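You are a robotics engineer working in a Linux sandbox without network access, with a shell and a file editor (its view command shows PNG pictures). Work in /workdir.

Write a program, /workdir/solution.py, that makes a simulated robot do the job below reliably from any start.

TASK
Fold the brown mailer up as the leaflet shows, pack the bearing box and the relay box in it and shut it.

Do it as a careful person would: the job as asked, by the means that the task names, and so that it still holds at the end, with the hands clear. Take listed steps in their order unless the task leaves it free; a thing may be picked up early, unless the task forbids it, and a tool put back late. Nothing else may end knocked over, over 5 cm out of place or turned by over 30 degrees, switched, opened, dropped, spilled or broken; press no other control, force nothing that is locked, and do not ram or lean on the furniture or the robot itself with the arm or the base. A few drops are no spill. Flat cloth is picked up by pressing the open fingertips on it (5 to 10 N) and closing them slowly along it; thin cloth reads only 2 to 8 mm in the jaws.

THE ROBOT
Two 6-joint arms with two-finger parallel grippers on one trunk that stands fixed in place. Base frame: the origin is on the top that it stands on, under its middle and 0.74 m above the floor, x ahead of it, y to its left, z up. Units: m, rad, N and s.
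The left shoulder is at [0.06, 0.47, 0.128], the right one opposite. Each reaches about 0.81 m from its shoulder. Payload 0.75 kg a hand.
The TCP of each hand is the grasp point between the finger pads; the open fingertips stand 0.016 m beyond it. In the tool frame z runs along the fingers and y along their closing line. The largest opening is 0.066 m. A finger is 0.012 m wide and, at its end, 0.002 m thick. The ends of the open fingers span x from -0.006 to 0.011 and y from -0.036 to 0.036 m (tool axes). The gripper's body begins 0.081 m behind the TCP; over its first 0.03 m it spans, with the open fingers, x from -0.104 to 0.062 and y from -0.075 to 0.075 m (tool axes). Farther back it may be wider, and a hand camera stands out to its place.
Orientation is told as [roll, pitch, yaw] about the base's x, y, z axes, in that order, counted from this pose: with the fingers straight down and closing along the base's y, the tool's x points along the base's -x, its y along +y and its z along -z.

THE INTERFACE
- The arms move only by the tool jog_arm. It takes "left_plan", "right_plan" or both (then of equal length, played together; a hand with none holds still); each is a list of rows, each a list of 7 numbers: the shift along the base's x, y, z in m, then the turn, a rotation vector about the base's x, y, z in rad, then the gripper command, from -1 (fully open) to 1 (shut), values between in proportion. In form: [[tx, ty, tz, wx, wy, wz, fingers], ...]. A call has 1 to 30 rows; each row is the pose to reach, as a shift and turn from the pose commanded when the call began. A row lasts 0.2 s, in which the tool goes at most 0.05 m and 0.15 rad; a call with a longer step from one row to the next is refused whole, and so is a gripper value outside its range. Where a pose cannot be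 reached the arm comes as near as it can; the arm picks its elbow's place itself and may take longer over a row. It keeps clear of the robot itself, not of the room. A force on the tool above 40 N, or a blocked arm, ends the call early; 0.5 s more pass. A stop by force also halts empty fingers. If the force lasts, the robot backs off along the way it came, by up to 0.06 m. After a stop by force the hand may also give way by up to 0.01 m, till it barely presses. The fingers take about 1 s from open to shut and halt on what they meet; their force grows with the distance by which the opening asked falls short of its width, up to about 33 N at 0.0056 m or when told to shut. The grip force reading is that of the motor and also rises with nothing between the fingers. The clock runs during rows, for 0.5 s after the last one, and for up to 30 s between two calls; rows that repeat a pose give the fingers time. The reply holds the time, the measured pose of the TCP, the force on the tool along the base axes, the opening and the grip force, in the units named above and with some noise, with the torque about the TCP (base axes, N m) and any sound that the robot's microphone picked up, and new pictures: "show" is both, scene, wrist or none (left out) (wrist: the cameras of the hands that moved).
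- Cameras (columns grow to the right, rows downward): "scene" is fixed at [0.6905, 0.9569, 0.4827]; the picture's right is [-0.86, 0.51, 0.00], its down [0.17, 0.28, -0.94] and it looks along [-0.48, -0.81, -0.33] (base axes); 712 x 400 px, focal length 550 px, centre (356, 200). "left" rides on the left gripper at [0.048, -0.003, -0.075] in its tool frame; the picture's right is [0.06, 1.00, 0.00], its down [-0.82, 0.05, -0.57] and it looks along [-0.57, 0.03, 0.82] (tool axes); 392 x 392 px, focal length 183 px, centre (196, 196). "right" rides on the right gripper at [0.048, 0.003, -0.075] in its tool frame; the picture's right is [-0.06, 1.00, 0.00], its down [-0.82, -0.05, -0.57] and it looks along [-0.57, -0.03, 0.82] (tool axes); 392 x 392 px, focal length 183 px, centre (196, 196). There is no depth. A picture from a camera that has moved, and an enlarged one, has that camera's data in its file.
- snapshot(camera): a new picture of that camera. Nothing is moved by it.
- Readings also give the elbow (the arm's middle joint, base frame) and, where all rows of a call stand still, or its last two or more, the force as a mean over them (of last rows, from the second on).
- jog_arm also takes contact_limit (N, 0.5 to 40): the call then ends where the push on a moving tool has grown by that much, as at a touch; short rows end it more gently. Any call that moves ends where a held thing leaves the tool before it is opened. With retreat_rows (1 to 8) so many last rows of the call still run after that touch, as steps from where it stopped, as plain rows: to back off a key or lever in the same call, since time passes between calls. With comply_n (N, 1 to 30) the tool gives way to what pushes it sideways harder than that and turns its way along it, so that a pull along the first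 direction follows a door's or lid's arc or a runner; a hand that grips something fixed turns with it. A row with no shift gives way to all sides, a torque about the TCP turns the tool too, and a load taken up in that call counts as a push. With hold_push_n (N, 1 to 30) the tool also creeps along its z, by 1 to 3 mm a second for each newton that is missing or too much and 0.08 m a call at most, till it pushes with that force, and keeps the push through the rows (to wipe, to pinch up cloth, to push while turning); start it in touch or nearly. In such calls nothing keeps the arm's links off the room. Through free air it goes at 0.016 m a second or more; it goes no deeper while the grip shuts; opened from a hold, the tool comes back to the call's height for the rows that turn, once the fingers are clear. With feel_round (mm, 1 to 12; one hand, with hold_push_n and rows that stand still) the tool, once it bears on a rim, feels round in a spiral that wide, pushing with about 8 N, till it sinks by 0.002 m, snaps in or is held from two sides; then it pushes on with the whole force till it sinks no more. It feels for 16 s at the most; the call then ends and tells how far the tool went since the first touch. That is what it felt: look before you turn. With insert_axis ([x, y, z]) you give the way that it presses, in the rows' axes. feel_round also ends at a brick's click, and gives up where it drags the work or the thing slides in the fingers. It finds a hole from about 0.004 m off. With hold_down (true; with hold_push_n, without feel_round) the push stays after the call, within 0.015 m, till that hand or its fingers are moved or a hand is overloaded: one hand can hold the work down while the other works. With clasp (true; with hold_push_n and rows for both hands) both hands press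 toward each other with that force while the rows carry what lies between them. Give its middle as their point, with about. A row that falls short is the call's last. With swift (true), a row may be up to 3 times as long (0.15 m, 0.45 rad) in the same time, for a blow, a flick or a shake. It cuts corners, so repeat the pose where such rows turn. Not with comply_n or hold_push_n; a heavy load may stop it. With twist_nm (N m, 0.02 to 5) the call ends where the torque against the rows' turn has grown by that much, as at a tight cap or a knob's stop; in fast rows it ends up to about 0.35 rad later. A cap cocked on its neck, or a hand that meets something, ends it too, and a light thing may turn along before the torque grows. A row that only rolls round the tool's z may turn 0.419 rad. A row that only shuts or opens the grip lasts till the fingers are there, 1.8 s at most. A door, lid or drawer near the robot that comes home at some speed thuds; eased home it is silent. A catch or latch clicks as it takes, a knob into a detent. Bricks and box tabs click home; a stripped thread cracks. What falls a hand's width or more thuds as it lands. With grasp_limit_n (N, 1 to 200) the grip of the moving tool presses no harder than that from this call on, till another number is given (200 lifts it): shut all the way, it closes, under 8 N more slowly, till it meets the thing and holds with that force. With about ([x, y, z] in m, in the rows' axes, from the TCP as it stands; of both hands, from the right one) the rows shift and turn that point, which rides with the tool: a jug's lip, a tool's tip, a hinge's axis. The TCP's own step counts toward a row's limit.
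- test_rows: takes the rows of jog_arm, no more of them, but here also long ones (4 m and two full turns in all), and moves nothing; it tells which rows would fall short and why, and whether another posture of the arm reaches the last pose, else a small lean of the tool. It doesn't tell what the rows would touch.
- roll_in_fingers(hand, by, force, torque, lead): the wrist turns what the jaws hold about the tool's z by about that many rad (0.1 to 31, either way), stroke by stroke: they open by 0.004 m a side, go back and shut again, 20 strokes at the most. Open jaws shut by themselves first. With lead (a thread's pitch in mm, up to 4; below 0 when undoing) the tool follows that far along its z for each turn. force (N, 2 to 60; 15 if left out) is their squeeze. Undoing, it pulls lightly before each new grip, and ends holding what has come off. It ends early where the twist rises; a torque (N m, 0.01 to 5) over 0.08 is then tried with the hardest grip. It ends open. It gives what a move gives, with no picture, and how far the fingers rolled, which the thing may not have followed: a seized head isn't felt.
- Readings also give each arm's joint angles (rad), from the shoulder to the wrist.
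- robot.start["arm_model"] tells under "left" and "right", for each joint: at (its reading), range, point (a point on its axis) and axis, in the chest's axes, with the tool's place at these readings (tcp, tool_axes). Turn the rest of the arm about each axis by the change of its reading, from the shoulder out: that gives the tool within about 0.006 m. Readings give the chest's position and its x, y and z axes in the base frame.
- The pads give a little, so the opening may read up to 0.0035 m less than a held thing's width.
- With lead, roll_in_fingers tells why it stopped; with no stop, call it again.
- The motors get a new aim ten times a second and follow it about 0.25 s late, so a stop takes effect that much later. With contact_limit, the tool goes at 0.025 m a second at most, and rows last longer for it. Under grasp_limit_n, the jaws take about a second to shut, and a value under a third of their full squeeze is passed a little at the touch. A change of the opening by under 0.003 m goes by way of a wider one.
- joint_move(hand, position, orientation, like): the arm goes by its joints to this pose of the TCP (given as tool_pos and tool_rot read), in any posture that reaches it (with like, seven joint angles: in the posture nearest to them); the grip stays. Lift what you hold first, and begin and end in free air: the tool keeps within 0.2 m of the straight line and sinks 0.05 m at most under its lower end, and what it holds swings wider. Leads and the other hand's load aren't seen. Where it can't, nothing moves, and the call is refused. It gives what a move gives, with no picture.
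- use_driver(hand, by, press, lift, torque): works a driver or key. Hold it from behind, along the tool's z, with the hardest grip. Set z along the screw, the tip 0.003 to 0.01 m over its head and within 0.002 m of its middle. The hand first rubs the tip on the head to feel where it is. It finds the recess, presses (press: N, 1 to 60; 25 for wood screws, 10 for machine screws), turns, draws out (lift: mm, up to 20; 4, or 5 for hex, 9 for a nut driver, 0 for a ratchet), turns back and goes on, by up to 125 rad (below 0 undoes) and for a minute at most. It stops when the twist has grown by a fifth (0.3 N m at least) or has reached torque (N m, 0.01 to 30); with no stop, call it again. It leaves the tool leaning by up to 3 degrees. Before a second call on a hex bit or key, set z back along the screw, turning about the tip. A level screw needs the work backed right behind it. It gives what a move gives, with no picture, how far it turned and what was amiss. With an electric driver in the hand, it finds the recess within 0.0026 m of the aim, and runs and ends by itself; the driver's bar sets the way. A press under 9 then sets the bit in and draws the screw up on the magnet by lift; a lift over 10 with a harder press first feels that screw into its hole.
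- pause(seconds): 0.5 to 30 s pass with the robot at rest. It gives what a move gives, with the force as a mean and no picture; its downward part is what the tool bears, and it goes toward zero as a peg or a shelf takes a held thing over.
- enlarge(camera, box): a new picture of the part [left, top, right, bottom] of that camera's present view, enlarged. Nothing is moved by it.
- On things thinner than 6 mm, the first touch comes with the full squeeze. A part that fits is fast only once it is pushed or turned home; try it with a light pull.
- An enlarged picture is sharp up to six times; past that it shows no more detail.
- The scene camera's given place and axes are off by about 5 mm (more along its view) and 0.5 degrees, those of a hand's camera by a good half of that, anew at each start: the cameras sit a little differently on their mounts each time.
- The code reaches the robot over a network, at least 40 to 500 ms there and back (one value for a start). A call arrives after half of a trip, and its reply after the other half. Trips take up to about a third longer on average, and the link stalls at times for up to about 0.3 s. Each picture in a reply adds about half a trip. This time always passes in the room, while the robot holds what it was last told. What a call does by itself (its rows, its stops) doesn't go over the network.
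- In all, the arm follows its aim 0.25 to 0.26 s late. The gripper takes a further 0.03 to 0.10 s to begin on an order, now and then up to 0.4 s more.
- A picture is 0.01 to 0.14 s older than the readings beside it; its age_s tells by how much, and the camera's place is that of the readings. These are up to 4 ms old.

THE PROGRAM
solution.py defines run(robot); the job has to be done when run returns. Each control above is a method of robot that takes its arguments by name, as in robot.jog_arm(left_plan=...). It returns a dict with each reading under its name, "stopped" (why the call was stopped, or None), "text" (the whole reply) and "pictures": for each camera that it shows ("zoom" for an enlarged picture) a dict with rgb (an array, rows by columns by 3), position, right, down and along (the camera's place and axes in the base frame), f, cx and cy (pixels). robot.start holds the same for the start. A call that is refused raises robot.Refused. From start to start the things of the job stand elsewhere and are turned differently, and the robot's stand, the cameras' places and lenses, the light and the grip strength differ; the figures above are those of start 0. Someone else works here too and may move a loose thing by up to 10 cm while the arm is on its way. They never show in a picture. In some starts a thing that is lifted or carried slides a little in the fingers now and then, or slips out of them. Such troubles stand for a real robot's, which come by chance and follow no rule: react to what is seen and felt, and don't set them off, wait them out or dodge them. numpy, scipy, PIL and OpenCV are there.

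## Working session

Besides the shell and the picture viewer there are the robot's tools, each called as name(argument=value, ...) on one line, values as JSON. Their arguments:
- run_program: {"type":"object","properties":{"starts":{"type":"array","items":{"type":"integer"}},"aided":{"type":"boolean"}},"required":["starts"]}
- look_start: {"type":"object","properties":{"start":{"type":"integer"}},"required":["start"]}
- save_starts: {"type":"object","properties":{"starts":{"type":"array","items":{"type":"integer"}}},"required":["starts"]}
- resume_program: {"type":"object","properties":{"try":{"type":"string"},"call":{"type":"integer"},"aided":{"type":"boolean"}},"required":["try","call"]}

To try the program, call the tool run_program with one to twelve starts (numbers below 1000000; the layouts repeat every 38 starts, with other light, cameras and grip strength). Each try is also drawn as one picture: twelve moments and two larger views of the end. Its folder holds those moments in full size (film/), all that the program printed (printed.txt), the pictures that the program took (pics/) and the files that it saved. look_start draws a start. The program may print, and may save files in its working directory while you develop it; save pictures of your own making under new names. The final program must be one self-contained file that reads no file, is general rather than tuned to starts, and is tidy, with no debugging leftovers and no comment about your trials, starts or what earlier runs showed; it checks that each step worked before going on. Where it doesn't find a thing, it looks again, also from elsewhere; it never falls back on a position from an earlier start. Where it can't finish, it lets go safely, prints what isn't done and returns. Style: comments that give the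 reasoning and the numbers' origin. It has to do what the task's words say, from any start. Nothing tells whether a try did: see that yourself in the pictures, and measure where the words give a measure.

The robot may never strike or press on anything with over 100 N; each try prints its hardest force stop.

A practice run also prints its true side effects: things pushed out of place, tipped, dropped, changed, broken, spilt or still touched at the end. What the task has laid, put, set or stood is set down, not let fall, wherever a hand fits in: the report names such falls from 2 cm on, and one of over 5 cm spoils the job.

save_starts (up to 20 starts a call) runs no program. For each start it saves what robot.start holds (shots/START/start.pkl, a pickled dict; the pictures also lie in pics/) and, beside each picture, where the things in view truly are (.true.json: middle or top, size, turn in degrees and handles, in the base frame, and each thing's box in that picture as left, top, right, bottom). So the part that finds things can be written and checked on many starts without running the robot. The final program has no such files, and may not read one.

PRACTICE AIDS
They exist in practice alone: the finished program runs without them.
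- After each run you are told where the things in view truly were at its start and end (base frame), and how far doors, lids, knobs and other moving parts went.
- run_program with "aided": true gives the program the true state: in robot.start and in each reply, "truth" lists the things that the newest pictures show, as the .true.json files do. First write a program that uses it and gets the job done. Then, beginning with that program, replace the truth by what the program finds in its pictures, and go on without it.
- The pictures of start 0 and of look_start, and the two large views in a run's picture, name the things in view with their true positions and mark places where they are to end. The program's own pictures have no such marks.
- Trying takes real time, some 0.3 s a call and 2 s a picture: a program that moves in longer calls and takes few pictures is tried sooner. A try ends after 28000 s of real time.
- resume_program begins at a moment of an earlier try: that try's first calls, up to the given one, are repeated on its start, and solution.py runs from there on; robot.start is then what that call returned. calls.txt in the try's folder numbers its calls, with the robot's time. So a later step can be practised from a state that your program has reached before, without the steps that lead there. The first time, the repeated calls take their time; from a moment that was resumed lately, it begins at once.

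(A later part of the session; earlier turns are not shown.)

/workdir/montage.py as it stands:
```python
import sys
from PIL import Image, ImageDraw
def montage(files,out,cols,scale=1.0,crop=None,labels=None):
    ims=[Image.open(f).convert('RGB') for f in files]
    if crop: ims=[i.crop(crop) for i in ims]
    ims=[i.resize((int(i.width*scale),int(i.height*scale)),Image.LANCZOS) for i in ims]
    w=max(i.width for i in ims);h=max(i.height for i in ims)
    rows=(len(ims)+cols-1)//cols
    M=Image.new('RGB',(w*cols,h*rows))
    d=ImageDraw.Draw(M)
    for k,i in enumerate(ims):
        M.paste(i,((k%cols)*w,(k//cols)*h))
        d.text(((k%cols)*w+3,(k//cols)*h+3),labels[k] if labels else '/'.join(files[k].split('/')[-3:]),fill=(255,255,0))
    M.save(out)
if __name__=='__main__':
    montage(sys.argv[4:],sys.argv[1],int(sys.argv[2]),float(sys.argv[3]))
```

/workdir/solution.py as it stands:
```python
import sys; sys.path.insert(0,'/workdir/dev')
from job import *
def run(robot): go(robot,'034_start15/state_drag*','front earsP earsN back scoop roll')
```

```bash
cd /workdir && ls && cat dev/fw.py && cat mk.sh show.sh
```

```text
dev
mk.sh
montage.py
ortho.py
pics
runs
shots
show.sh
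solution.py
start0
from blank import *
import pickle,glob,os,time
np.set_printoptions(precision=1,suppress=True,linewidth=200)
TIP=np.array([.0025,0,.016])
def grav(ch,q):
    T,P,A=ch.fk(q,True)
    ms=[(1,.8,(P[1]+P[2])/2+(P[2]-P[1])*.2),(2,.75,(P[2]+P[4])/2),(5,.9,P[4]+T[:3,2]*.09-T[:3,0]*.01)]
    return np.array([sum(np.cross(c-P[i],[0,0,-9.81*m])@A[i] for j,m,c in ms if j>=i) for i in range(6)])
KG=np.array([0,2.8,2.,12,8,0])*1e-3;FR=np.array([3,9,8,4.5,4.7,3.5])*1e-3
class Hand:
    at=(0,0,0)
    def __init__(s,start,k):
        s.k=k;s.ch=Chain(start,k);s.off=np.zeros(6);s.mount=np.eye(4);s.gap=66.;s.side=1
        s.read(start); s.sync()
    def sag(s,q): return KG*grav(s.ch,q)
    def read(s,r):
        s.Tr=read_pose(r,s.k);s.q=s.ch.ik(s.Tr,read_q(r,s.k))
        if abs(s.q-read_q(r,s.k)).max()>.02: s.q=read_q(r,s.k)
        s.F=np.array(r.get(s.k+'_mean force',r[s.k+'_force']));s.width=r[s.k+'_grip_width']*1e3
    def sync(s):
        s.cmd=s.ch.fk(s.q-.8*s.sag(s.q)); s.aim=s.true();s.qa=s.q.copy();s.lead=np.zeros(6);s.nfree=0
    def true(s): return s.ch.fk(s.q+s.off)
    def command(s,T):
        q=s.ch.ik(T,s.qa+s.off)-s.off; s.lead=np.clip(s.lead+5*(q-s.qa),-FR,FR);s.qa=q
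        if (q<s.ch.range[:,0]+.03).any() or (q>s.ch.range[:,1]-.03).any(): raise RuntimeError('limit %s %s'%(s.k,q))
        s.worst=np.minimum(getattr(s,'worst',q),q)
        return s.ch.fk(q+s.lead-s.sag(q))
def ori(side,spin=0,out=0,back=0):
    R=rv(np.radians([-back,0,0]))@rv(np.radians([0,out,0]))@Rz(np.radians(spin))@np.diag([1.,-1,-1])
    return R if side>0 else np.diag([-1.,1,1])@R@np.diag([1.,-1,1])
def blend(A,B,t):
    R=rv(logR(B[:3,:3]@A[:3,:3].T)*t)@A[:3,:3]
    a=A[:3,3]+A[:3,:3]@TIP;b=B[:3,3]+B[:3,:3]@TIP
    return pose(R,a+(b-a)*t-R@TIP)
NAMES={'front wall':'front','back wall':'back','lid':'lid','tuck flap':'flap'}
for a,b in(('right','+'),('left','-')):
    for c,d in(('front ear','fear'),('back ear','bear'),('lid wing','wing'),('outer wall','outer'),('wall top','top'),('inner wall','inner')): NAMES[a+' '+c]=d+b
class Rig:
    def __init__(s,robot):
        s.robot=robot;st=robot.start;s.n=0;s.r=st
        s.H={k:Hand(st,k) for k in('left','right')};s.scene=dict(st['pictures']['scene']);s.scene.pop('rgb')
        s.ang={};s.things={};s.note(st);s.M=s.Mt.copy();s.Mt0=s.Mt.copy();s.sides()
    def sides(s):
        for h in s.H.values(): h.side=int(np.sign(s.M[:3,0]@(h.ch.pt[0]-s.M[:3,3])))
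        s.P,s.N=sorted(s.H.values(),key=lambda h:-h.side)
    def __getstate__(s): return {k:v for k,v in s.__dict__.items() if k not in('robot','r')}
    def note(s,r):
        s.fresh=[]
        for t in r.get('truth',[]):
            n=t['name'].replace('brown mailer ','')
            if n in NAMES: s.ang[NAMES[n]]=t['now'];s.fresh.append(NAMES[n])
            else: s.things[n]=t
            if n=='brown mailer': s.Mt=pose(Rz(np.radians(t['yaw'])),[*t['centre'][:2],0])
    def call(s,name,**kw):
        r=getattr(s.robot,name)(**kw);s.n+=1;s.note(r)
        if 'left_tool_pos' in r:
            s.r=r
            for h in s.H.values(): h.read(r)
        return r
    def mark(s,name):
        r=s.call('pause',seconds=.5)
        pickle.dump(s,open('state_%s_%d.pkl'%(name,s.n),'wb'));print('MARK',name,s.n,r['time_s'])
    def T(s,h,x,y,z,spin=0,out=0,back=0,gap=None,at=(0,0,0)):
        R=s.M[:3,:3]@ori(h.side,spin,out,back);h.at=at
        p=s.M[:3,:3]@np.array([x*h.side,y,z])*1e-3+s.M[:3,3]
        return pose(R,p-R@(TIP+np.array(at)*[1e-3,1e-3*h.side,1e-3])),gap
    def where(s,h,at=(0,0,0),T=None):
        T=inv(s.M)@(h.true() if T is None else T); return (T[:3,3]+T[:3,:3]@(TIP+np.array(at)*[1e-3,1e-3*h.side,1e-3]))*[1e3*h.side,1e3,1e3]
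    def move(s,plans,v=25,w=.13,hold=0,show='none',say=None,free=False,**kw):
        seq={}
        for h,way in plans.items():
            A=h.aim;g=h.gap;L=[]
            for wp in way:
                B,g2=wp if isinstance(wp[0],np.ndarray) else s.T(h,*wp)
                g2=g if g2 is None else g2
                n=int(max(np.linalg.norm(B[:3,3]-A[:3,3])*1e3/v,np.linalg.norm(logR(B[:3,:3]@A[:3,:3].T))/w,abs(g2-g)/14)*.999)+1
                L+=[(blend(A,B,t),g+(g2-g)*t) for t in np.arange(1,n+1)/n];A=B;g=g2
            seq[h]=L
        n=max(map(len,seq.values()))+hold
        for h in seq: seq[h]+=[seq[h][-1]]*(n-len(seq[h]))
        for i in range(0,n,30):
            a={};last={}
            for h,L in seq.items():
                rows=[]
                for T,g in L[i:i+30]:
                    C=h.command(T);rows.append([*(C[:3,3]-h.cmd[:3,3]),*logR(C[:3,:3]@h.cmd[:3,:3].T),float(np.clip(1-g/33,-1,1))])
                a[h.k+'_plan']=np.round(rows,6).tolist();last[h]=(C,T,g)
            r=s.call('jog_arm',show=show if i+30>=n else 'none',**a,**kw)
            for h in seq: h.cmd,h.aim,h.gap=last[h]
            extra=[l for l in r['text'].split('\n') if l.split(':')[0] not in r or not(l.startswith(('left_','right_','chest','time_s','stops so far')) or 'joints allow' in l)]
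            with open('log.pkl','ab') as f: pickle.dump((s.n,a,{h.k:(h.cmd,h.off) for h in s.H.values()},{k:x for k,x in r.items() if k!='pictures'}),f)
            if r['stopped'] or extra: print('  !!',s.n,extra)
            if r['stopped']:
                for h in s.H.values(): h.sync()
                break
        for h in seq:
            if h.worst[1]<-.3 or h.worst[2]<.5 or h.worst[4]<.25: print('  posture',h.k,np.round(h.worst[[1,2,4]],2).tolist())
            h.worst=h.qa
            if free and not r['stopped'] and not extra:
                h.nfree+=1;h.cmd[:3,3]+=(h.true()[:3,3]-h.aim[:3,3])/min(h.nfree,5)
        if say is not None: s.say(say,list(plans))
        return r
    def say(s,t,hs=()):
        D=inv(s.Mt0)@s.Mt
        print(s.n,t,*['%s%s aim%s F%s w%.0f'%('+-'[h.side<0],s.where(h,h.at),s.where(h,h.at,T=h.aim).round().astype(int),(s.M[:3,:3].T@h.F*[h.side,1,1]).round().astype(int),h.width) for h in hs],'|',' '.join('%s=%d'%(k,s.ang[k]) for k in sorted(s.fresh) if abs(s.ang[k])>=3),'| M',(D[:2,3]*1e3).round().astype(int),'%.0f'%np.degrees(logR(D[:3,:3])[2]),'t%s'%s.things['brown mailer'].get('tilt'))
    def zoom(s,at=(0,30,40),r=190,name=None):
        p=s.scene;C=campose(p);X=s.M[:3,:3]@np.array(at)*1e-3+s.M[:3,3];u,v=project(p,C,X);w=r*1e-3*p['f']/np.linalg.norm(X-C[:3,3])
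        z=s.call('enlarge',camera='scene',box=[int(max(0,u-w)),int(max(0,v-w*.56)),int(min(712,u+w)),int(min(400,v+w*.56))])
        return z['pictures']['zoom']
    def calibrate(s):
        obs=[]
        for wp in[(170,0,130,70,5,-10),(130,10,100,40,25,15),(150,0,120,0,0,0),(130,-10,80,-35,20,-20),(150,0,110,-70,15,5)]:
            r=s.move({s.P:[wp],s.N:[wp]},hold=1,show='wrist',free=True)
            for h in s.H.values():
                p=r['pictures'][h.k];C0=campose(p);C,I,U,n,e,X=fitcam(p,s.M,C0);ok=abs(e)<.8
                obs.append(dict(h=h,q=h.q,F=inv(h.Tr)@C0,I=I[ok],U=U[ok],n=n[ok],p=p))
        X0=np.c_[OP,np.full(len(OP),TH)]*1e-3
        sig=np.array(([.015,.015,.015,.05,.05,.05]+[.002]*3+[.005]*3)*2+[.003,.003,.01])
        def un(y):
            x=y*sig;return {h:(x[12*i:12*i+6],pose(rv(x[12*i+9:12*i+12]),x[12*i+6:12*i+9])) for i,h in enumerate(s.H.values())},s.M@pose(Rz(x[26]),[x[24],x[25],0])
        def fn(y):
            c,M=un(y);X=X0@M[:3,:3].T+M[:3,3]
            return np.concatenate([((project(o['p'],o['h'].ch.fk(o['q']+c[o['h']][0])@o['F']@c[o['h']][1],X[o['I']])-o['U'])*o['n']).sum(1) for o in obs]+[y*2])
        r=least_squares(fn,np.zeros(27));c,s.M=un(r.x)
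        for h in c:
            h.off,h.mount=c[h];h.aim=h.true();print(h.k,h.off*1e3,h.mount[:3,3]*1e3)
        print('cal rms %.2f'%r.fun.std(),[len(o['I']) for o in obs])
def resume(robot,path):
    s=pickle.load(open(glob.glob('/workdir/runs/'+path)[0],'rb'));s.robot=robot;s.r=robot.start;s.note(robot.start)
    for h in s.H.values(): h.read(robot.start)
    return s
def retruth(s):
    s.M=s.M@inv(s.Mt0)@s.Mt; s.Mt0=s.Mt.copy()
Rig.retruth=retruth

def S(a): return np.sin(np.radians(a))
def C_(a): return np.cos(np.radians(a))
def wall(sy,a,x,r,out,gap,dz=0,dy=0,lean=None):
    return (x,sy*(54+r*C_(a))+dy,1.5+r*S(a)+dz,0,out,sy*(90-a) if lean is None else lean,gap)

# ---- second motion layer: goals with force feed-forward
from collections import namedtuple
class W(namedtuple('W','x y z spin out back gap at push',defaults=(0,0,0,66,0,(0,0,0)))):
    def but(s,**k): return s._replace(**k)
    def by(s,dx=0,dy=0,dz=0,**k): return s._replace(x=s.x+dx,y=s.y+dy,z=s.z+dz,**k)
COMP=np.array([20,3.8,4.,16,26,100])*1e-3
Hand.bias=np.zeros(3);Hand.wrench=np.zeros(6);Hand.goal=None
def command(s,T,wr):
    q=s.ch.ik(pose(T[:3,:3],T[:3,3]+s.bias),s.qa+s.off)-s.off; s.lead=np.clip(s.lead+5*(q-s.qa),-FR,FR);s.qa=q
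    if (q<s.ch.range[:,0]+.03).any() or (q>s.ch.range[:,1]-.03).any(): raise RuntimeError('limit %s %s'%(s.k,q.round(2).tolist()))
    s.worst=np.minimum(getattr(s,'worst',q),q)
    return s.ch.fk(q+s.lead-s.sag(q)+COMP*(s.ch.jac(q+s.off)[1].T@wr))
def go2(s,plans,v=25,w=.13,hold=0,show='none',say=None,free=0,**kw):
    seq={}
    for h,way in plans.items():
        A=h.aim;g=h.gap;wa=h.wrench;L=[]
        for p in([way] if isinstance(way,W) else way):
            B,_=s.T(h,*p[:7],(0,p.at,0));F=s.M[:3,:3]@(np.array(p.push)*[h.side,1,1]);wb=np.r_[F,np.cross(B[:3,:3]@(TIP+[0,p.at*1e-3*h.side,0]),F)]
            n=int(max(np.linalg.norm(B[:3,3]-A[:3,3])*1e3/v,np.linalg.norm(logR(B[:3,:3]@A[:3,:3].T))/w,abs(p.gap-g)/14,np.linalg.norm(wb-wa)/8)*.999)+1
            L+=[(blend(A,B,t),g+(p.gap-g)*t,wa+(wb-wa)*t) for t in np.arange(1,n+1)/n];A=B;g=p.gap;wa=wb;h.goal=p
        seq[h]=L
    n=max(map(len,seq.values()))+hold
    for h in seq: seq[h]+=[seq[h][-1]]*(n-len(seq[h]))
    for i in range(0,n,30):
        a={};last={}
        for h,L in seq.items():
            rows=[]
            for T,g,wr in L[i:i+30]:
                C=command(h,T,wr);rows.append([*(C[:3,3]-h.cmd[:3,3]),*logR(C[:3,:3]@h.cmd[:3,:3].T),float(np.clip(1-g/33,-1,1))])
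            a[h.k+'_plan']=np.round(rows,6).tolist();last[h]=(C,T,g,wr)
        r=s.call('jog_arm',show=show if i+30>=n else 'none',**a,**kw)
        for h in seq: h.cmd,h.aim,h.gap,h.wrench=last[h]
        extra=[l for l in r['text'].split('\n') if l.split(':')[0] not in r or not(l.startswith(('left_','right_','chest','time_s','stops so far')) or 'joints allow' in l)]
        with open('log.pkl','ab') as f: pickle.dump((s.n,a,{h.k:(h.cmd,h.off) for h in s.H.values()},{k:x for k,x in r.items() if k!='pictures'}),f)
        if r['stopped'] or extra: print('  !!',s.n,extra)
        if r['stopped'] or 'out of reach' in r['text']:
            for h in s.H.values(): h.sync();h.wrench=np.zeros(6);h.bias=np.zeros(3)
            break
    for h in seq:
        if h.worst[1]<-.3 or h.worst[2]<.5 or h.worst[4]<.25: print('  posture',h.k,np.round(h.worst[[1,2,4]],2).tolist())
        h.worst=h.qa
        if free and not r['stopped'] and not extra: h.bias=h.bias+free*(h.aim-h.true())[:3,3]
    if say is not None: s.say(say,list(plans))
    return r
Rig.go=go2
cat > /workdir/solution.py <<F
import sys; sys.path.insert(0,'/workdir/dev')
from job import *
def run(robot): go(robot,'$1','$2')
F
cd /workdir; R=$(ls -d runs/* | tail -1); date; echo $R; cat $R/out.txt; rm -f pics/m1.png; F=$(ls $R/pics/*${3:-zoom}*.png 2>/dev/null | grep -v '/000_'); [ -n "$F" ] && python3 montage.py pics/m1.png ${1:-3} ${2:-0.7} $F
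```

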